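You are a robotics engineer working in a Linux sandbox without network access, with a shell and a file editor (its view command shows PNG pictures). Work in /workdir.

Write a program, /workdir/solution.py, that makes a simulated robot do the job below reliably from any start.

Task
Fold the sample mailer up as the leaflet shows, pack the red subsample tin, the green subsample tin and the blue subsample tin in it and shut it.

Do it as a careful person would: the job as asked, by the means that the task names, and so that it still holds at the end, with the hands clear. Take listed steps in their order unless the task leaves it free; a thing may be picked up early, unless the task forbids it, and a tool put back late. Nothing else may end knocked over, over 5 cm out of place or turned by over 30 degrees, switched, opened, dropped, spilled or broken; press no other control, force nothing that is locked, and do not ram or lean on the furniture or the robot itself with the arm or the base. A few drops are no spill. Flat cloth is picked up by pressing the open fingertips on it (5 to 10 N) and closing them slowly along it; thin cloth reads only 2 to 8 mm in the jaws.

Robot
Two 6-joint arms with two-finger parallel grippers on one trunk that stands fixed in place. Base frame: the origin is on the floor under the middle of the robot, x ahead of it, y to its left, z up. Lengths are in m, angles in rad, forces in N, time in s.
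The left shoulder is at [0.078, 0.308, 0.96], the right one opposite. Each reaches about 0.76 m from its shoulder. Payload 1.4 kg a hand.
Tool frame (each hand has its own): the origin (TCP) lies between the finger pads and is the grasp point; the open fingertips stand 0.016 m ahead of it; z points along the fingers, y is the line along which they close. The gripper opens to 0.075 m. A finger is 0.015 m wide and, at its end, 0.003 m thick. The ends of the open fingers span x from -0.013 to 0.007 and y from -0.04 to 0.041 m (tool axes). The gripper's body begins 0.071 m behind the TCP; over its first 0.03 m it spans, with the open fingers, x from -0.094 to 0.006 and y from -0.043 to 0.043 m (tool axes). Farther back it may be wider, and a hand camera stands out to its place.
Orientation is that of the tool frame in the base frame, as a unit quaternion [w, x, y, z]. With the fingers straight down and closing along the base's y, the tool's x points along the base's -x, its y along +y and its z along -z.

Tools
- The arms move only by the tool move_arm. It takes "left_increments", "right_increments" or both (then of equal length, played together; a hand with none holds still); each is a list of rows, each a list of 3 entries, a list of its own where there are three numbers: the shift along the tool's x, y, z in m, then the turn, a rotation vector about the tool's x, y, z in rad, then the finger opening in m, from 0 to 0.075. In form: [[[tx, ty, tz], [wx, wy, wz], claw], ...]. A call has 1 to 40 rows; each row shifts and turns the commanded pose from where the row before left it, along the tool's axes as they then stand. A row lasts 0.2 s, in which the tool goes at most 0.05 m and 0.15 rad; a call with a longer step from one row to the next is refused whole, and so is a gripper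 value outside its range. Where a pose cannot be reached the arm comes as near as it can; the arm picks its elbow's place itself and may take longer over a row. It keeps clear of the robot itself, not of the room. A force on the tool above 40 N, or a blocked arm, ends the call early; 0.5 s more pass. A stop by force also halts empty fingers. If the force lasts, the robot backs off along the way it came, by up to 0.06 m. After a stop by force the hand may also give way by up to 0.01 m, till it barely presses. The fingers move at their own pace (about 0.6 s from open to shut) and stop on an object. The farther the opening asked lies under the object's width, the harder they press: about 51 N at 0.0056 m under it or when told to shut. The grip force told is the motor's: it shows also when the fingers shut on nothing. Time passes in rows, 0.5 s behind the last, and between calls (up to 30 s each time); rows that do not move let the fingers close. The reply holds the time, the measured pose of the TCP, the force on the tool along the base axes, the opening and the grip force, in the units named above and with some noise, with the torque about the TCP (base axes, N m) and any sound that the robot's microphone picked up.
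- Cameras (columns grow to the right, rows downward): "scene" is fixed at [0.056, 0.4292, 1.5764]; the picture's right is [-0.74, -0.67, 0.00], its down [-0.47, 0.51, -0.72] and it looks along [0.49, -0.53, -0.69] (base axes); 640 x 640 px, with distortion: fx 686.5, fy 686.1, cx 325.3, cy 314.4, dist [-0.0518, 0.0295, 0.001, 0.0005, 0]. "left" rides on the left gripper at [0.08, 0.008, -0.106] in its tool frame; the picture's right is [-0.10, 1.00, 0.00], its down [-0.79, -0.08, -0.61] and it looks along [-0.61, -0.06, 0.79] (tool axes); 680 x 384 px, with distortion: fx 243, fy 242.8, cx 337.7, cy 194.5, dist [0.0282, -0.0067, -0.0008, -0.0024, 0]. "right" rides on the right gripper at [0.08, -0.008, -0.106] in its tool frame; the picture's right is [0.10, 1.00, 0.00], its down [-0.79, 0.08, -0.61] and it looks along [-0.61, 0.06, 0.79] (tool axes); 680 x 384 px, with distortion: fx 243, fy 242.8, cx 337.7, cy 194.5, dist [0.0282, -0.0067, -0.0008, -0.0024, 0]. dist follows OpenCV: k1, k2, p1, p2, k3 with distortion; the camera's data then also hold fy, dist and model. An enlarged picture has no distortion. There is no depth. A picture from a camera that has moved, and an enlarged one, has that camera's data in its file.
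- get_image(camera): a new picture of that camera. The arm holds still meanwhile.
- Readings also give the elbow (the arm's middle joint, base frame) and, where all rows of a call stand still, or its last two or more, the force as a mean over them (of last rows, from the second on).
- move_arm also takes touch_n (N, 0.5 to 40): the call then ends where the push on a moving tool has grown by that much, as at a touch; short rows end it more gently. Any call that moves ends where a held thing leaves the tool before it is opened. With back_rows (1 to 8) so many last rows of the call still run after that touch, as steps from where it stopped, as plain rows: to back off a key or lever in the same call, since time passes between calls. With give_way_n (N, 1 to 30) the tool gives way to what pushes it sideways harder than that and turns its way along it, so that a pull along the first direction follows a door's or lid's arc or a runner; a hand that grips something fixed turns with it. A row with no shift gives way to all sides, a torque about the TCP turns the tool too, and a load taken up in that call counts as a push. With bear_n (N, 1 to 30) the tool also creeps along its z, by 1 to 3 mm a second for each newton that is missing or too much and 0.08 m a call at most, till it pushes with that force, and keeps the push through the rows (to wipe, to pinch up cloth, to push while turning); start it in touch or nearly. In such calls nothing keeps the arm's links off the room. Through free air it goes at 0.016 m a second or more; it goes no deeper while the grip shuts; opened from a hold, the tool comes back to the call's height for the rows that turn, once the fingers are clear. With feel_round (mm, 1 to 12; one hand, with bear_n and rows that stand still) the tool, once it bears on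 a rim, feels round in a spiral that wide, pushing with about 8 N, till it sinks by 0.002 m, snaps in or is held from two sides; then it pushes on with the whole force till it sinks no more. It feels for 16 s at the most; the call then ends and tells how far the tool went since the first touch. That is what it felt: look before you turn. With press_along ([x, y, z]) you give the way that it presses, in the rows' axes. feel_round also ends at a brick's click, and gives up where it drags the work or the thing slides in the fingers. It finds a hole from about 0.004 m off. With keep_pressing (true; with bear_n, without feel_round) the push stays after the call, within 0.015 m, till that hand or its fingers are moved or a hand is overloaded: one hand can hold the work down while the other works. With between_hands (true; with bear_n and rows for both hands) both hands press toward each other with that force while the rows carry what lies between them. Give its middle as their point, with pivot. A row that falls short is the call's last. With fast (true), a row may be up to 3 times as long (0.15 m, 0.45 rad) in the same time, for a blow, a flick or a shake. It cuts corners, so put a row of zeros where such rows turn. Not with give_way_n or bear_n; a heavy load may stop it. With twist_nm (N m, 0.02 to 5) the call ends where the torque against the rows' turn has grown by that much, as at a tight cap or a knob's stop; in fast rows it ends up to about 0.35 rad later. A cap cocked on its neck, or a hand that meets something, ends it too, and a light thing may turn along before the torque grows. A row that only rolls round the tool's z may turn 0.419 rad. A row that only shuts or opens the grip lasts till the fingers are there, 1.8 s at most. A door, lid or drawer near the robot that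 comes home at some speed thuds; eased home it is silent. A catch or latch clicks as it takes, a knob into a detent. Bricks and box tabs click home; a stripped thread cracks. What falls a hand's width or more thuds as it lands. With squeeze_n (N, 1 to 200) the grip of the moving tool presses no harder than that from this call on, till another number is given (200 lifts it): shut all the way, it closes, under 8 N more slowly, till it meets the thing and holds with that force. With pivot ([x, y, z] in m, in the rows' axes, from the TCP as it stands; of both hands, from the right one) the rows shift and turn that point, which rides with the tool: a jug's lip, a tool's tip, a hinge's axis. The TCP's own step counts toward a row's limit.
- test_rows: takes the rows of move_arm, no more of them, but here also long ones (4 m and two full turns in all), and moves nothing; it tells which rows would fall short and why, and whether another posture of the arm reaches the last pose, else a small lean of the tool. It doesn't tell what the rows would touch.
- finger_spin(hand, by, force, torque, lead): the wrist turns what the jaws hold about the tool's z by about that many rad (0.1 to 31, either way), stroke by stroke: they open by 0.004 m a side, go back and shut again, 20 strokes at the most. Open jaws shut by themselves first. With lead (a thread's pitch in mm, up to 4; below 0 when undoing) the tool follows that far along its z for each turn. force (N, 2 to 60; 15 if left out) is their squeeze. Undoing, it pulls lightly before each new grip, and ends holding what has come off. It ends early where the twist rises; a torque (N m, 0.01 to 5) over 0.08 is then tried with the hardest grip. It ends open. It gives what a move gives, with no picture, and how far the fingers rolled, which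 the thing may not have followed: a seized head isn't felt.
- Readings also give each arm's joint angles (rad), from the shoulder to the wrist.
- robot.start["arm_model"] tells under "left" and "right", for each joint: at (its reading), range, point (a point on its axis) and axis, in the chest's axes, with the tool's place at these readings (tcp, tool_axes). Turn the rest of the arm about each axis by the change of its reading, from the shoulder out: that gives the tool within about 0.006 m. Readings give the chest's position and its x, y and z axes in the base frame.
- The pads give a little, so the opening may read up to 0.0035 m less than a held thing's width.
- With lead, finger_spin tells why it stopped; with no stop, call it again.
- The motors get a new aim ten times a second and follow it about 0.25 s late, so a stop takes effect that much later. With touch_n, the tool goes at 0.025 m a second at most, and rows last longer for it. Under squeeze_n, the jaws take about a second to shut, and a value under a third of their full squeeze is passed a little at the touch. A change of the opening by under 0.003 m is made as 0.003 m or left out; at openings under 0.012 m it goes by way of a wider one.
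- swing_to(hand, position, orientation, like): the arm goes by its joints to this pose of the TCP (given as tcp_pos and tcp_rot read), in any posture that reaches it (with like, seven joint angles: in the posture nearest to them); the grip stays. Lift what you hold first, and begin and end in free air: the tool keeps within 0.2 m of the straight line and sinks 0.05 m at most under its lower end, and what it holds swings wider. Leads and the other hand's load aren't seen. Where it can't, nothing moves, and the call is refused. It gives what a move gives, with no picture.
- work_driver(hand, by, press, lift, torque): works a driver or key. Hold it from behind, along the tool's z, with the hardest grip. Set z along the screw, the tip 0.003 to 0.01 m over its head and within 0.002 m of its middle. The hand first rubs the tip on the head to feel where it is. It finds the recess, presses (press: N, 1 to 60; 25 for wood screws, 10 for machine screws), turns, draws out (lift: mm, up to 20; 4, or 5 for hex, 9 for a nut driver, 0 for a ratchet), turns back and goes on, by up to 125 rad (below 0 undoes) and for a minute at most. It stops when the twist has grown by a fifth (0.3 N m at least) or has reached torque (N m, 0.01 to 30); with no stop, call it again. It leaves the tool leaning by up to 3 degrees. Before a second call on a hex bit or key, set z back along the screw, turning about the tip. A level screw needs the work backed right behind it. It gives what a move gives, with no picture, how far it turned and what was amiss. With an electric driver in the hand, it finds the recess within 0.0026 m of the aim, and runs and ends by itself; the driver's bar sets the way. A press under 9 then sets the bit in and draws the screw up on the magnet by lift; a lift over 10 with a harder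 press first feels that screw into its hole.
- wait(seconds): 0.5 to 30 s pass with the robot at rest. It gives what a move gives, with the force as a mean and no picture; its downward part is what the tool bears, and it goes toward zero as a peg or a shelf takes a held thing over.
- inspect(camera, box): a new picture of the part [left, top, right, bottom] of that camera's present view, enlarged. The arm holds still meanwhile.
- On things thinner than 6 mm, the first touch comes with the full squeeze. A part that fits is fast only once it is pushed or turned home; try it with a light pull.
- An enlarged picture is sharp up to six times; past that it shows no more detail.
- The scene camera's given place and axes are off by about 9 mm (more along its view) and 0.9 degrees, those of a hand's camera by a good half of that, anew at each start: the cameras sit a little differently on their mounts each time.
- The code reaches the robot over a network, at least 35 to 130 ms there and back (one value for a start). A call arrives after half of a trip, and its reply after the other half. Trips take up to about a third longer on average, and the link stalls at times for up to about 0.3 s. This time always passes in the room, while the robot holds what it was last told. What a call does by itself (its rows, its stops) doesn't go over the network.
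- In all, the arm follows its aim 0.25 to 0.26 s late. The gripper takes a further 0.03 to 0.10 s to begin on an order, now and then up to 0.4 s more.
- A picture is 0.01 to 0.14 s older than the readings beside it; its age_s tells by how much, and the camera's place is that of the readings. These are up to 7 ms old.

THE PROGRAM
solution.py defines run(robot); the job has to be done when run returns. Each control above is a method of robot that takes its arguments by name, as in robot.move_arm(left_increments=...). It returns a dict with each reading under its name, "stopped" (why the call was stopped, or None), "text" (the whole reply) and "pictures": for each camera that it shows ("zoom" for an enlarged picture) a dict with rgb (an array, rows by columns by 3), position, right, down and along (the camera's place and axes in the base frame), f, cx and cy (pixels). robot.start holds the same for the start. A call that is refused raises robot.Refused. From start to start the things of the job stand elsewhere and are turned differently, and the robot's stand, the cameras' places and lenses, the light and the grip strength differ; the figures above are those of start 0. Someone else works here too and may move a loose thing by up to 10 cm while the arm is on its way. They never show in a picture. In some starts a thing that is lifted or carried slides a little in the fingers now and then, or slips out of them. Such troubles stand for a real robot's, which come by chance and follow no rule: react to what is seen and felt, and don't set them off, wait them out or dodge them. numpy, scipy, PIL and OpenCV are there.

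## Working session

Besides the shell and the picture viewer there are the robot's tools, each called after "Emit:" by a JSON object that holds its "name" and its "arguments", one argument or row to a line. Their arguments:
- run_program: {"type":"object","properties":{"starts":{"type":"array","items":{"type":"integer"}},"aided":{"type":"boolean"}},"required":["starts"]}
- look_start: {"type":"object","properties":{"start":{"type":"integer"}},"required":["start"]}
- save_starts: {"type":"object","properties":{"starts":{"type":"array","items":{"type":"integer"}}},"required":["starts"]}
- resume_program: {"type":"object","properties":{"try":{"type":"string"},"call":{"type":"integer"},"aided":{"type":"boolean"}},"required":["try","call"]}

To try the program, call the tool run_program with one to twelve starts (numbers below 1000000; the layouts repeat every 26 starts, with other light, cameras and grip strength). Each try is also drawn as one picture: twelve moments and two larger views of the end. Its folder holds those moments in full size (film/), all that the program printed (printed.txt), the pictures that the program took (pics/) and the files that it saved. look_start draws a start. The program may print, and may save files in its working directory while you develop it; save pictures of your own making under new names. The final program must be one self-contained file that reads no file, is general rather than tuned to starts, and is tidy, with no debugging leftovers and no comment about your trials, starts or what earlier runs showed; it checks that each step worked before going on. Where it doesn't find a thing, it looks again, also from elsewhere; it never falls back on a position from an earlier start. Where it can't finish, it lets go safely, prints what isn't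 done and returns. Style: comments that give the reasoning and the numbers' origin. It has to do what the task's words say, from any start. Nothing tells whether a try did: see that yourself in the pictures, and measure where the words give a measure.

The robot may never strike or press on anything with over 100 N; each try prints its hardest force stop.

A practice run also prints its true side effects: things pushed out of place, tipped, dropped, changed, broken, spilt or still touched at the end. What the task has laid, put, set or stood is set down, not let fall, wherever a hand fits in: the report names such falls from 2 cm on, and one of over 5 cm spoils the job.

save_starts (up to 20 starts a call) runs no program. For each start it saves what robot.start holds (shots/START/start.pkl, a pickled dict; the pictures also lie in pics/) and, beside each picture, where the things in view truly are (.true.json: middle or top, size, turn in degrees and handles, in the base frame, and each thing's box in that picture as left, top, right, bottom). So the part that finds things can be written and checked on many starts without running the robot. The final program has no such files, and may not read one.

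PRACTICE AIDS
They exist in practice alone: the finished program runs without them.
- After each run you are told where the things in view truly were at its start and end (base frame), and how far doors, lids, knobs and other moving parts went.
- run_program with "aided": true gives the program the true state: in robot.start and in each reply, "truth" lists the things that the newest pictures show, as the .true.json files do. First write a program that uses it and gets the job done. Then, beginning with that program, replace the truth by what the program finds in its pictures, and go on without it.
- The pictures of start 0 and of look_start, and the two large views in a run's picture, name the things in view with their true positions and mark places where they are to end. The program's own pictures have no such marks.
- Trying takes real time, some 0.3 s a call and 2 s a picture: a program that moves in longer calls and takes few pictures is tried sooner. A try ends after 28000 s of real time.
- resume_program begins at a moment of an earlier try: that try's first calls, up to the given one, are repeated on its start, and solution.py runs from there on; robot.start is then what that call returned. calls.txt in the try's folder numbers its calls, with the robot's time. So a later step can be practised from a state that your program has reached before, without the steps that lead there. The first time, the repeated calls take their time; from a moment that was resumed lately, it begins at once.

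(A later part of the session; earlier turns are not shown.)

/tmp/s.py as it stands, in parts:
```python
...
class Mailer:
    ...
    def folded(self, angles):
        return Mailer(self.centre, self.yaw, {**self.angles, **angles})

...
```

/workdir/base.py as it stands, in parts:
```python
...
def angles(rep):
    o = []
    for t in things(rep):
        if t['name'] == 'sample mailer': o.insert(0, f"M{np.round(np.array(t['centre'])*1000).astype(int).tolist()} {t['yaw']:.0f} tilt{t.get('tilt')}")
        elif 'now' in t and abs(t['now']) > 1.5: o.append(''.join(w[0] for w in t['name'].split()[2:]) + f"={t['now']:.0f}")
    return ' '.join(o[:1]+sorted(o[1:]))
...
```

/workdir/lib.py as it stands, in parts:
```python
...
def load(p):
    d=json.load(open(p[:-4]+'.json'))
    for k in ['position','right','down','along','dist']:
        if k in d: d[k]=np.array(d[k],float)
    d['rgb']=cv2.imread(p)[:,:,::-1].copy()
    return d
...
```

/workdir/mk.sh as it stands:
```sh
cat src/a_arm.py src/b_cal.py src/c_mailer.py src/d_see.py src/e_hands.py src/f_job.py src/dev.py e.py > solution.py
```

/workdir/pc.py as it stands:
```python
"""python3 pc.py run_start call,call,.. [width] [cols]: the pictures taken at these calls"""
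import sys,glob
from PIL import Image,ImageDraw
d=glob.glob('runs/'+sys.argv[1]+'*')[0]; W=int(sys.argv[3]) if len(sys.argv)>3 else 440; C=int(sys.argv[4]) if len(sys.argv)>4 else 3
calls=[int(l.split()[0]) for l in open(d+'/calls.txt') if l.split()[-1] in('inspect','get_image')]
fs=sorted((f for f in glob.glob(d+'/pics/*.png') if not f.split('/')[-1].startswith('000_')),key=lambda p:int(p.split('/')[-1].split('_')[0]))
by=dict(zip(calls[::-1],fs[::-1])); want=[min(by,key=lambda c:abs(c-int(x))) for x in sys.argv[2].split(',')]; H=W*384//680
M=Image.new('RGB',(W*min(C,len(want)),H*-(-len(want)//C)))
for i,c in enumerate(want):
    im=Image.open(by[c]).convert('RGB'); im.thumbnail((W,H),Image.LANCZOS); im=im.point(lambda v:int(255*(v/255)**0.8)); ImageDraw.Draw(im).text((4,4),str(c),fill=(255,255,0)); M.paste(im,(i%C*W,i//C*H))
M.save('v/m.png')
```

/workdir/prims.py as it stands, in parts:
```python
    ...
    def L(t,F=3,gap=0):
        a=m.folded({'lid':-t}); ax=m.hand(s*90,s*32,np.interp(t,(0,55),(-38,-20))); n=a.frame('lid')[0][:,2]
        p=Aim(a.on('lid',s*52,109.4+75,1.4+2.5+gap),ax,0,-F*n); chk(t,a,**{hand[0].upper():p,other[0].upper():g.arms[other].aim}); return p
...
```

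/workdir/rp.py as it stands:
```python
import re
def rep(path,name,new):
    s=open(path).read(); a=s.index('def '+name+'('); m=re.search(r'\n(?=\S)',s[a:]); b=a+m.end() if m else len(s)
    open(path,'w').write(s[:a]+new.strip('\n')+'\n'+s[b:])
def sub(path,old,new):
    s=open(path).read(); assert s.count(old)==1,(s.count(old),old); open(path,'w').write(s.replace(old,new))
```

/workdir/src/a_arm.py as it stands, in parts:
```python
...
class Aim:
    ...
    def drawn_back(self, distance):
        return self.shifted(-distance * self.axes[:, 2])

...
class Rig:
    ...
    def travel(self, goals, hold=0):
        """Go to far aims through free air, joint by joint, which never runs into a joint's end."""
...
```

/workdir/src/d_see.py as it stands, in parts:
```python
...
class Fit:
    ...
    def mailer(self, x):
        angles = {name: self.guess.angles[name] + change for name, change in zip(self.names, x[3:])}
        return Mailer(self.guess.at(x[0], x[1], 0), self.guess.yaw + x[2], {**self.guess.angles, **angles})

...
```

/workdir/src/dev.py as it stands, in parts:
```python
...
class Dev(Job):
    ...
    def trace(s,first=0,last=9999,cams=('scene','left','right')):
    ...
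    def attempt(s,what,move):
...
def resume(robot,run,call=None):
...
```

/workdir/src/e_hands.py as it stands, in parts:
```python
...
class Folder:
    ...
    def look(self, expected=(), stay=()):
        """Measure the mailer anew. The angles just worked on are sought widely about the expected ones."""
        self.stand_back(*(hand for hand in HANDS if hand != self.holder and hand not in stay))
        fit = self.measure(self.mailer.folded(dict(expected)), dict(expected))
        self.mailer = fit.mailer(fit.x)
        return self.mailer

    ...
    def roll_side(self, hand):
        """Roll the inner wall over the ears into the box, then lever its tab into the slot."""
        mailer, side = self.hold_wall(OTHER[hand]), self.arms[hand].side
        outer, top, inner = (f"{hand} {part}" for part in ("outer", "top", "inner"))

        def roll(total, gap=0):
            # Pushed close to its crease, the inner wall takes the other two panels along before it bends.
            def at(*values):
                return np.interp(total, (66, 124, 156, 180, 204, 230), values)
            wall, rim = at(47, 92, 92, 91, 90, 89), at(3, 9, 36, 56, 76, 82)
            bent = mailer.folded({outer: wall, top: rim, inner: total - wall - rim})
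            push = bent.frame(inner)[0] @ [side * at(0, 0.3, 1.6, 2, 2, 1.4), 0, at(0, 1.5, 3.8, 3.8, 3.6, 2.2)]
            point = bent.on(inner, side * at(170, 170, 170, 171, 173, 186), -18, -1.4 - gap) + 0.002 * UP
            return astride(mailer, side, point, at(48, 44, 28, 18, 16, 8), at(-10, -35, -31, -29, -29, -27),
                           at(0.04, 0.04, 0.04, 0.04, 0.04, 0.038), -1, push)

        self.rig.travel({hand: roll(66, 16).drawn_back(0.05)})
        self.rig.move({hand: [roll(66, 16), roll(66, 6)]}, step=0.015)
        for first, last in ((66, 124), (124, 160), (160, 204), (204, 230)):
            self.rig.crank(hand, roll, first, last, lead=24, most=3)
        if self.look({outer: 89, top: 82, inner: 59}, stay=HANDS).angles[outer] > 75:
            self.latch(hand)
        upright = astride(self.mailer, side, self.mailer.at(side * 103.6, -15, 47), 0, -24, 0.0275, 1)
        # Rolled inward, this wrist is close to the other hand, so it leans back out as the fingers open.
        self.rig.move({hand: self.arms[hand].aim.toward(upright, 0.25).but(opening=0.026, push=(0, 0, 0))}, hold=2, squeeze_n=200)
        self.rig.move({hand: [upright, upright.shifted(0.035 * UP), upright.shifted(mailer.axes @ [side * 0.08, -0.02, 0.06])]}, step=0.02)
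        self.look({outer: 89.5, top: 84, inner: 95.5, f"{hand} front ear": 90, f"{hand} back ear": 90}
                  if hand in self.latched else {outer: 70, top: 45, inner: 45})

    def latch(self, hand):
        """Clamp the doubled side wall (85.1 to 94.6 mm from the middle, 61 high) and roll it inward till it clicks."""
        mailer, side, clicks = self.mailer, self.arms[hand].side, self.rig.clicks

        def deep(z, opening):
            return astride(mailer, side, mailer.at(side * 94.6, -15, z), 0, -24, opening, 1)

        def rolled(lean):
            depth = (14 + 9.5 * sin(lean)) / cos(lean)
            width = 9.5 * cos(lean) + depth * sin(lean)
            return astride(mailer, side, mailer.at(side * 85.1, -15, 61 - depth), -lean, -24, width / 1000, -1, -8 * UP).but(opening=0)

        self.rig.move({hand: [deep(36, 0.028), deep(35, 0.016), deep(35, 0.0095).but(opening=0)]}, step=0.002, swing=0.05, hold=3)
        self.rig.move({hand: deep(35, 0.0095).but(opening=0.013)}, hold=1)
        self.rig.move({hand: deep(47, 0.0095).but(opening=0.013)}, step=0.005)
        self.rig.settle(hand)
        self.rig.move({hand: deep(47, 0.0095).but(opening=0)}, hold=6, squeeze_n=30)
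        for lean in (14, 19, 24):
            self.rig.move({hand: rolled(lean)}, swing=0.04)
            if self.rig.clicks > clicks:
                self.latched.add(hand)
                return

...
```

View /workdir/v/m.png

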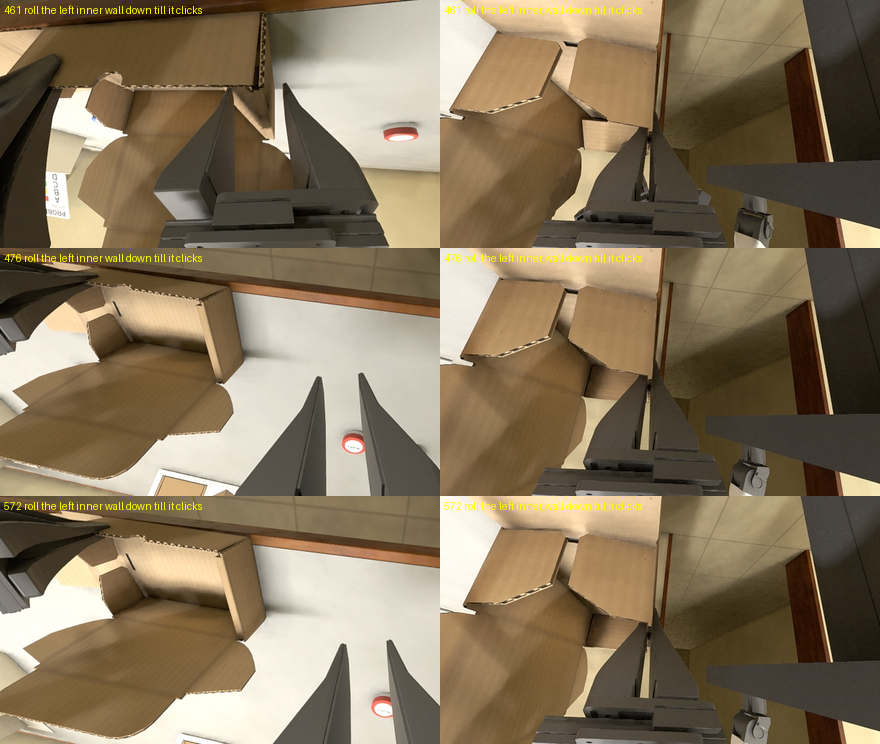

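```bash
cd /workdir && python3 - <<'E'
from rp import sub
H='src/e_hands.py'
sub(H,'''        self.rig.travel({hand: roll(66, 16).drawn_back(0.05)})''','''        clicks = self.rig.clicks
        self.rig.travel({hand: roll(66, 16).drawn_back(0.05)})''')
sub(H,'''        self.look({outer: 89.5, top: 84, inner: 95.5, f"{hand} front ear": 90, f"{hand} back ear": 90}
                  if hand in self.latched else {outer: 70, top: 45, inner: 45})
''','''        # A loose wall springs back to 50 degrees. One that was upright before has clicked already.
        shut = {outer: 89.5, top: 84, inner: 95.5, f"{hand} front ear": 90, f"{hand} back ear": 90}
        if self.rig.clicks == clicks and mailer.angles[outer] < 85:
            self.look({outer: 70, top: 45, inner: 45})
        elif self.look(shut).angles[outer] > 80:
            self.latched.add(hand)
            self.mailer = self.mailer.folded(shut)
''')
sub(H,'''            if self.rig.clicks > clicks:
                self.latched.add(hand)
                return''','''            if self.rig.clicks > clicks:
                return''')
E
cat > e.py <<'E'
def run(robot):
    j=resume(robot,'125_start64',744)
    j.trace(3,30); j.attempt('x',j.tuck_in)
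E
sh mk.sh; python3 - <<'E'
import pickle,numpy as np,glob
for d in sorted(glob.glob('/workdir/runs/12[35]_start*')):
  M=[m for m in pickle.load(open(d+'/moves.pkl','rb')) if m['by'][-1]=='tuck_in']
  if not M: continue
  R=[m for m in M if m['h']=='right'][:15]; L=[m for m in M if m['h']=='left'][:16]
  print(d[-11:],'R',' '.join(f"{m['tip'][0]*1000:.0f},{m['tip'][2]*1000:.0f}" for m in R[1:13]),'| L',' '.join(f"{m['tip'][0]*1000:.0f}" for m in L[1:14]))
E
```

```text
123_start52 R 0,1 -3,-2 -5,-4 -6,-4 -5,-2 -3,1 -4,0 -3,-1 1,5 2,4 4,3 13,7 | L -2 -2 -2 -2 -1 -1 -2 -1 -3 -3 -3 -3 -2
123_start53 R 0,2 -3,-3 -6,-5 -7,-7 -6,-5 -5,-2 -6,-4 -7,-6 -6,-5 -5,-6 -5,-6 10,5 | L -3 -3 -3 -3 -2 -2 -2 -2 -3 -3 -2 -2 -0
123_start56 R -2,0 -5,-4 -7,-6 -6,-8 -7,-7 -5,-5 -7,-4 -7,-7 -7,-7 -7,-7 -7,-7 8,6 | L -1 -2 -2 -2 -1 -1 -2 -2 -2 -2 -1 -1 -0
123_start61 R 0,2 -4,-2 -6,-5 -6,-3 -5,-1 -3,-0 -4,-0 -6,-1 -5,-1 -3,-2 -2,-2 11,4 | L -2 -3 -3 -3 -2 -2 -2 -2 -4 -4 -4 -4 -4
123_start65 R 0,3 -3,-2 -6,-4 -6,-4 -3,-2 0,0 0,1 2,2 4,5 6,6 7,5 13,6 | L -3 -3 -3 -3 -2 -3 0 2 1 1 -0 -1 2
125_start54 R -2,-2 -3,-4 -7,-8 -6,-7 -6,-5 -5,-5 -6,-5 -9,-10 -8,-11 -7,-11 -8,-10 5,3 | L -2 -2 -2 -2 -1 -1 -2 -2 -2 -2 -1 -1 0
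125_start55 R -1,2 -4,-2 -6,-4 -4,-3 -3,0 -1,0 -2,0 -1,0 -0,2 0,2 1,2 11,7 | L -2 -2 -2 -3 -2 -2 -2 -2 -4 -4 -4 -4 -2
125_start58 R -1,1 -3,-2 -7,-6 -7,-6 -6,-4 -7,-4 -8,-5 -1,-2 3,2 6,4 7,6 11,6 | L -2 -3 -3 -2 -2 -2 -2 -2 -4 -4 -5 -6 -1
125_start59 R 0,2 -3,-3 -6,-5 -6,-5 -6,-3 -5,-1 -4,-0 -3,-0 -1,0 -0,0 1,0 9,6 | L -3 -3 -3 -3 -3 -3 -3 -4 -5 -5 -5 -6 -3
125_start62 R -2,-0 -4,-2 -8,-5 -6,-4 -5,1 -4,1 -5,0 -4,0 -4,0 -3,-1 -3,-2 9,6 | L -3 -3 -4 -3 -3 -3 -4 -5 -6 -6 -6 -5 -4
125_start64 R -1,-0 -5,-4 -8,-6 -10,-7 -8,-4 -9,-5 -10,-6 -7,-6 -2,-4 2,-1 3,1 13,8 | L -2 -3 -3 -3 -3 -3 -3 -3 -4 -5 -5 -5 -3
125_start72 R -2,2 -4,-3 -6,-5 -4,-6 -4,-3 -2,-1 -2,-1 -1,0 3,4 4,6 4,6 11,9 | L -1 -2 -2 -1 -1 -1 -1 -2 -4 -5 -5 -5 -0
```

Emit:
{"name": "resume_program", "arguments": {
  "try": "125_start64",
  "call": 744,
  "aided": true
}}

```text
start 64: the program ran to its end; ended at 1278 s after 66 calls; force stops 0; side effects: none; picture: runs/126_start64/film.png
truly, at the start (base frame, m): sample mailer middle [0.393, -0.122, 0.741], turned -122.0 degrees; subsample tin middle [0.372, 0.135, 0.749], turned -176.0 degrees; sample mailer inside top [0.396, -0.124, 0.743], turned -122.0 degrees; subsample tin middle [0.575, 0.235, 0.749], turned 168.0 degrees; subsample tin middle [0.297, -0.367, 0.749], turned -157.0 degrees; sample mailer left front ear middle [0.385, 0.015, 0.741], turned to -0.0 degrees (shut 90.0, open 0.0); sample mailer right front ear middle [0.266, -0.176, 0.741], turned to -0.0 degrees (shut 90.0, open 0.0); sample mailer right outer wall middle [0.328, -0.226, 0.741], turned to -0.0 degrees (shut 90.0, open 0.0); sample mailer right wall top middle [0.311, -0.254, 0.741], turned to -0.0 degrees (shut 90.0, open 0.0); sample mailer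 front wall middle [0.325, -0.08, 0.741], turned to 0.0 degrees (shut 90.0, open 0.0); sample mailer left wall top middle [0.474, 0.01, 0.741], turned to -0.0 degrees (shut 90.0, open 0.0); sample mailer right inner wall middle [0.295, -0.281, 0.741], turned to -0.0 degrees (shut 90.0, open 0.0); sample mailer left inner wall middle [0.491, 0.036, 0.741], turned to -0.0 degrees (shut 90.0, open 0.0); sample mailer left outer wall middle [0.457, -0.018, 0.741], turned to -0.0 degrees (shut 90.0, open 0.0); sample mailer right back ear middle [0.401, -0.259, 0.741], turned to 0.0 degrees (shut 90.0, open 0.0); sample mailer back wall middle [0.461, -0.165, 0.741], turned to -0.0 degrees (shut 90.0, open 0.0)
truly, at the end (base frame, m): sample mailer middle [0.397, -0.036, 0.741], turned -92.0 degrees; subsample tin middle [0.394, -0.035, 0.752], turned 124.0 degrees; sample mailer inside top [0.401, -0.036, 0.743], turned -92.0 degrees; subsample tin middle [0.398, 0.013, 0.752], turned 85.0 degrees; subsample tin middle [0.396, -0.084, 0.752], turned -53.0 degrees; sample mailer right lid wing middle [0.395, -0.116, 0.824], turned to 94.2 degrees (shut 90.0, open 0.0); sample mailer right wall top middle [0.393, -0.126, 0.8], turned to 84.3 degrees (shut 90.0, open 0.0); sample mailer left lid wing middle [0.401, 0.045, 0.824], turned to 93.2 degrees (shut 90.0, open 0.0); sample mailer left wall top middle [0.4, 0.055, 0.8], turned to 83.9 degrees (shut 90.0, open 0.0); sample mailer right outer wall middle [0.393, -0.129, 0.771], turned to 89.5 degrees (shut 90.0, open 0.0); sample mailer right front ear middle [0.364, -0.124, 0.769], turned to 89.4 degrees (shut 90.0, open 0.0); sample mailer right inner wall middle [0.393, -0.122, 0.772], turned to 94.9 degrees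 (shut 90.0, open 0.0); sample mailer left front ear middle [0.371, 0.056, 0.769], turned to 89.4 degrees (shut 90.0, open 0.0); sample mailer left outer wall middle [0.4, 0.058, 0.771], turned to 89.5 degrees (shut 90.0, open 0.0); sample mailer left inner wall middle [0.4, 0.051, 0.772], turned to 95.4 degrees (shut 90.0, open 0.0); sample mailer tuck flap middle [0.359, -0.034, 0.865], turned to 73.5 degrees (shut 90.0, open 0.0)
truly, parts that move: sample mailer left front ear turns from 90 (shut) to 0 (open) degrees: -0 at the start, -0 to 139.2 on the way, 89.4 at the end; sample mailer right front ear turns from 90 (shut) to 0 (open) degrees: -0 at the start, -0 to 146.1 on the way, 89.4 at the end; sample mailer right outer wall turns from 90 (shut) to 0 (open) degrees: -0 at the start, -0.1 to 90.4 on the way, 89.5 at the end; sample mailer right wall top turns from 90 (shut) to 0 (open) degrees: -0 at the start, -1 to 86.1 on the way, 84.3 at the end; sample mailer front wall turns from 90 (shut) to 0 (open) degrees: 0 at the start, 0 to 101.9 on the way, 89.6 at the end; sample mailer left wall top turns from 90 (shut) to 0 (open) degrees: -0 at the start, -0.7 to 89.2 on the way, 83.9 at the end; sample mailer right inner wall turns from 90 (shut) to 0 (open) degrees: -0 at the start, -0 to 110.7 on the way, 94.9 at the end; sample mailer left inner wall turns from 90 (shut) to 0 (open) degrees: -0 at the start, -0 to 110.6 on the way, 95.4 at the end
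```

```bash
cd /workdir && cat runs/126_start64/log.txt | sed 's/Ltuck_ //' | tr '\n' '|' | sed 's/  */ /g'; grep -E "^(7[5-9][0-9]|80[0-9]) " runs/126_start64/calls.txt | grep move_arm | cut -d' ' -f1 | tr '\n' ' '; python3 pc.py 126_start64 771,783,791,772,784,792 440
```

```text
744 x|#3 l[-2 -3 -5] M3,-4,0 tf=51|#4 r[ 2 -1 0] l[-2 -3 -5] M2,-5,0 l=39|#5 r[ 3 -5 -4] l[-2 -3 -5] M2,-5,0 tf=61 l=48|#6 r[ 4 -8 -7] l[-2 -3 -5] M2,-5,0 tf=72 l=54|#7 r[ 4 -9 -7] l[-2 -3 -5] M2,-5,-0 tf=87 l=52|#8 r[ 4 -8 -5] l[-2 -3 -5] M2,-5,-0 tf=104 l=50|#9 r[ 4 -9 -5] l[-2 -3 -5] M2,-5,-0 tf=112|#10 r[ 5 -9 -6] l[-2 -3 -5] M2,-5,-0 tf=117|#11 r[ 6 -5 -5] l[-1 -4 -5] M2,-7,-0 tf=123 l=53|#12 r[ 4 0 -3] l[-2 -5 -5] M0,-7,-0 tf=126 l=58|#13 r[3 3 0] l[-3 -6 -5] M0,-8,-0 l=62|#14 r[1 4 2] l[-4 -7 -4] M0,-9,-0 l=68|#15 r[-4 10 7] l[-2 -5 -2] M-0,-13,1 tf=104 l=70|#16 l[-1 -6 -4] r[-6 4 9] M3,-22,4 tf=74 l=39|#17 Ltrave l[ 1 -2 0] r[-1 -1 0] M3,-22,4 | 810 M8,-28,4 l=40 tf=75 |753 757 761 765 769 773 777 781 785 789 793 797 801 805 
```

View /workdir/v/m.png

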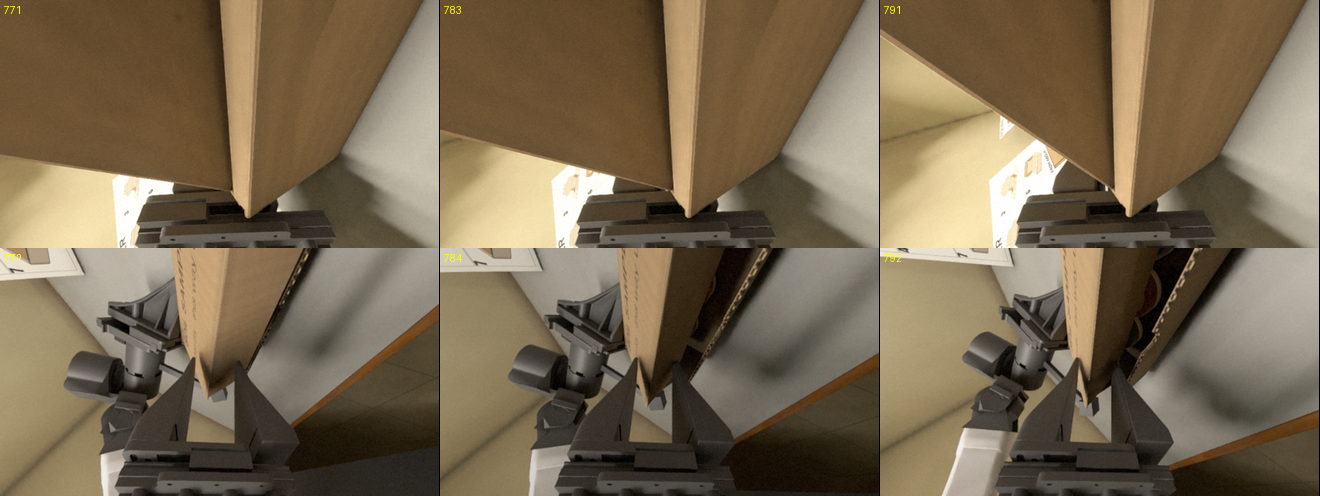

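```bash
cd /workdir && echo 'def run(robot):
    begin(robot).go()' > e.py && wc -l src/*.py && grep -n "def " src/e_hands.py
```

```text
   392 src/a_arm.py
   255 src/b_cal.py
   123 src/c_mailer.py
   354 src/d_see.py
   193 src/dev.py
   693 src/e_hands.py
   449 src/f_job.py
  2459 total
11:def jaw_line(axes, way):
16:def fork(mailer, axes, depth, push, u, opening):
24:def astride(mailer, side, point, lean_u, lean_v, opening, finger, push=(0, 0, 0)):
37:    def __init__(self, robot):
49:    def station(self, hand):
54:    def stand_back(self, *hands):
60:    def see(self, hand, points=None):
70:    def evidence(self, sight):
73:    def look(self, expected=(), stay=()):
80:    def measure(self, guess, expected):
97:    def press_down(self, u, v, lean_u, lean_v, opening, force):
112:    def lift_holder(self, *path, step=0.02):
117:    def hold_wall(self, hand, upright=88):
125:        def pinch(angle, opening=0.0, force=0, height=39, place=mailer):
146:    def let_go(self):
160:    def back_off(self):
173:    def slide(self, goal):
181:        def way(hand, spot, share):
189:        def can_go(hand, aims):
194:        def gap(pair):
216:    def pry(self, hand, heel, way, spin, span, top, late_force):
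226:        def aim(lean, force=0, z=2.8, span=span, opening=wide):
242:    def pry_side(self, hand):
247:    def pry_front(self):
251:    def crack_back(self):
258:        def lift(angle, front, effort=1):
286:    def raise_front(self):
292:        def swing(angle, effort=1):
315:    def raise_back(self):
322:        def by_wing(angle, opening=0.0, moment=0.17, down=None):
352:        def on_wall(angle, force=0, gap=0):
375:    def poke_back(self, hand):
382:        def behind(angle, force=0.0, gap=0):
400:    def fold_ear(self, hand, wall):
413:        def push(angle, force=1.6, gap=0.0):
430:    def raise_side(self, hand):
437:        def swing(angle, effort=1):
459:    def roll_side(self, hand):
464:        def roll(total, gap=0):
466:            def at(*values):
494:    def latch(self, hand):
498:        def deep(z, opening):
501:        def rolled(lean):
518:    def bend_lid_back(self, hand):
522:        def push(angle, force=3, gap=0):
535:    def crack_wing(self, hand):
539:        def pinch(angle, lid, opening=0.0, depth=12):
560:    def fold_wing(self, hand):
567:        def push(angle, effort=1, gap=0):
574:        def clamp(depth, opening):
588:    def crack_tuck(self, hand):
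593:        def pinch(angle, lid, opening=0.0, askew=0):
610:    def crease_lid(self):
617:        def push(lid, effort=1, gap=0.0):
634:    def tuck_in(self):
640:        def fence(u, gap, force=0.0, z=30):
645:        def on_flap(lid, tuck, reach, opening, on_tuck=0.0, on_lid=0.0, gap=0):
650:        def on_lid(lid, lean, opening, force):
678:    def press_lid(self):
682:        def press(lid, force=0.0, gap=0.0):
```

```bash
cd /workdir && sed -n '/def crack_tuck/,$p' src/e_hands.py
```

```text
    def crack_tuck(self, hand):
        """Pinch the tuck flap and turn it about its crease; it comes to rest at 50 degrees."""
        mailer, side = self.hold_wall(OTHER[hand], 90), self.arms[hand].side
        first, lid = mailer.angles["tuck"], mailer.angles["lid"]

        def pinch(angle, lid, opening=0.0, askew=0):
            axes = rot(mailer.axes[:, 0], angle + lid + askew) @ mailer.hand(side * 90, side * 50)
            return Aim(mailer.folded({"tuck": angle, "lid": lid}).on("tuck", side * 45, 231.2), axes, opening)

        askew = max(0, 6 - first - lid)     # the hand cannot lean as far back as the lid does
        round_it = pinch(first, lid, 0.056, askew)
        self.rig.travel({hand: round_it.drawn_back(0.065).shifted(0.03 * side * mailer.axes[:, 0])})
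        self.rig.move({hand: [round_it.drawn_back(0.065), round_it]})
        self.rig.move({hand: pinch(first + askew, lid, 0.012)})
        self.rig.jaws(hand, 0, 4, squeeze_n=200)
        self.rig.move({hand: [pinch(angle, min(lid, 76 - angle)) for angle in np.linspace(first + askew, 96, 7)[1:]]}, swing=0.08)
        self.robot.wait(seconds=4)
        self.rig.move({hand: [pinch(76, lid), pinch(54, lid)]})
        self.rig.jaws(hand, 0.04, 2)
        self.rig.move({hand: pinch(54, lid, 0.04).drawn_back(0.07)})
        self.look({"tuck": 50, "lid": lid})

    def crease_lid(self):
        """Swing the lid nearly shut with a fingertip on the tuck flap; it comes to rest at 36 degrees."""
        if self.holder:
            self.let_go()
        mailer = self.mailer
        first, tuck = mailer.angles["lid"], mailer.angles["tuck"]

        def push(lid, effort=1, gap=0.0):
            # This close to its crease, the flap bends by only 12 degrees.
            bent = mailer.folded({"lid": lid, "tuck": tuck + effort * np.interp(lid - first, (0, 60), (0, 12))})
            axes = mailer.hand(15, 15, -22)
            force = effort * np.interp(lid - first, (0, 30, 80), (0.2, 1.2, 1.9))
            return touching(bent, "tuck", 10, 228, axes, force, (0, force * np.interp(lid, (0, 80), (-0.3, 0.4)))
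                            ).shifted(-gap * bent.normal("tuck"))

        near = push(first, 0, 0.01)
        self.rig.travel({"right": near.shifted(0.04 * UP + 0.13 * mailer.axes[:, 0])})
        self.rig.move({"right": [near.shifted(0.035 * UP), near]})
        self.rig.settle("right")
        self.rig.crank("right", push, first, 63, lead=12, most=1.5)
        self.robot.wait(seconds=6)
        self.rig.move({"right": [push(52, 0.5), push(40, 0), push(28, 0), push(28, 0).shifted(0.03 * UP)]}, step=0.012)
        self.look({"lid": 36, "tuck": tuck})

    def tuck_in(self):
        """Bend the tuck flap with one finger till its edge is behind the front wall; the other finger
        then takes the lid down. Fingertips slide freely on the card, so nothing here rests on friction."""
        mailer = self.mailer
        back, rest, first = mailer.axes[:, 1], mailer.angles["lid"], mailer.angles["tuck"]

        def fence(u, gap, force=0.0, z=30):
            # The light box would slide, turn or tip, so the flat side of the left fingers lies across its back.
            axes = rot(UP, np.interp(u, (60, 120), (0, 15))) @ mailer.hand(0, -61)
            return Aim(mailer.at(-u, 58.9 + gap, z), axes, 0, -force * back)

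        def on_flap(lid, tuck, reach, opening, on_tuck=0.0, on_lid=0.0, gap=0):
            bent, axes = mailer.folded({"lid": lid, "tuck": tuck}), mailer.hand(90, 20, 20 - max(lid, 45))
            return Aim(bent.on("tuck", -32, 209.2 + reach, -1.4 - gap) + jaw_line(axes, back) * opening / 2, axes, opening,
                       on_tuck * bent.normal("tuck") + on_lid * bent.normal("lid"))

        def on_lid(lid, lean, opening, force):
            bent, axes = mailer.folded({"lid": lid}), mailer.hand(90, 20, -lean)
            return Aim(bent.on("lid", -32, 187, -1.4) - jaw_line(axes, back) * opening / 2, axes, opening, force * bent.normal("lid"))

        way_in = [fence(150, 12, z=70), fence(110, 12, z=50), fence(60, 10, z=38), fence(6, 10)]
        above = on_flap(rest, first, 34, 0.04, gap=30)
        self.rig.travel({"left": way_in[0], "right": above.drawn_back(0.02)})
        self.rig.move({"left": way_in[1:], "right": [above, above, on_flap(rest, first, 34, 0.04, gap=12)]})
        self.rig.settle(*HANDS)
        self.rig.move({"left": [fence(6, 0), fence(6, 0, 0.6)]}, step=0.003)
        # The lid gives by up to 14 degrees; at 48 the flap's edge still passes 25 mm over the front wall.
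        # From 105 degrees on the flap fits behind that wall, and its crease takes 0.125 N m.
        high = max(rest + 2, 48)
        path = [on_flap(lid, tuck, *rest_of_row) for lid, tuck, *rest_of_row in (
            (rest, first, 34, 0.04), ((rest + high) / 2, 68, 33, 0.04, 1.4), (high, 80, 31, 0.04, 2.6), (high, 92, 30, 0.04, 3.4),
            (high, 104, 30, 0.036, 3.8), (high, 112, 30, 0.032, 4, 0.8), (high, 117, 31, 0.032, 4, 1.3)) if tuck >= first]
        path += [on_flap(lid, 117, 31, 0.032, 4, 0.65 + 0.05 * (lid - rest)) for lid in (54, 60, 65, 70) if lid > high + 2]
        lag, (left, right) = np.zeros(3), self.arms.values()
        for aim in path:
            # Where the left fingers have got to tells how far the box has slid.
            slid = back * np.clip((left.tip - left.aim.tip) @ back, -0.012, 0.012)
            self.rig.move({"right": aim.shifted(slid + lag), "left": fence(6, 0, max(0.6, aim.push @ back - 0.5))}, step=0.005)
            lag = np.clip(lag + 0.7 * (aim.tip + slid - right.tip), -0.01, 0.01)
        away = [on_lid(*row).shifted(slid) for row in ((72, 38, 0.036, 2), (74, 24, 0.044, 2), (76, 12, 0.052, 2))]
        self.rig.move({"right": away, "left": [fence(6, 0, 1.5), fence(6, 0, 0.3), fence(6, 8)]}, step=0.005)
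        self.rig.move({"left": way_in[-2::-1], "right": away[-1].but(push=(0, 0, 0)).shifted(0.06 * UP)})
        self.look({"lid": 74, "tuck": 102})

    def press_lid(self):
        """Press the lid home and hold it there, so that its crease springs back less."""
        mailer = self.mailer

        def press(lid, force=0.0, gap=0.0):
            bent = mailer.folded({"lid": lid})
            return touching(bent, "lid", 4, 189, mailer.hand(90, 20, -10)).but(push=-force * UP).shifted(gap * UP)

        first = mailer.angles["lid"]
        self.rig.travel({"right": press(first, gap=0.05)})
        self.rig.move({"right": press(first, gap=0.006)})
        self.rig.settle("right")
        self.rig.move({"right": [press(first, 1), press(max(first, 80), 3), press(90, 5), press(92, 8)]}, step=0.005)
        self.robot.wait(seconds=12)
        self.rig.move({"right": [press(90), press(90, gap=0.01), press(90, gap=0.06)]}, step=0.01)
        self.look({"lid": 90, "tuck": 90})
```

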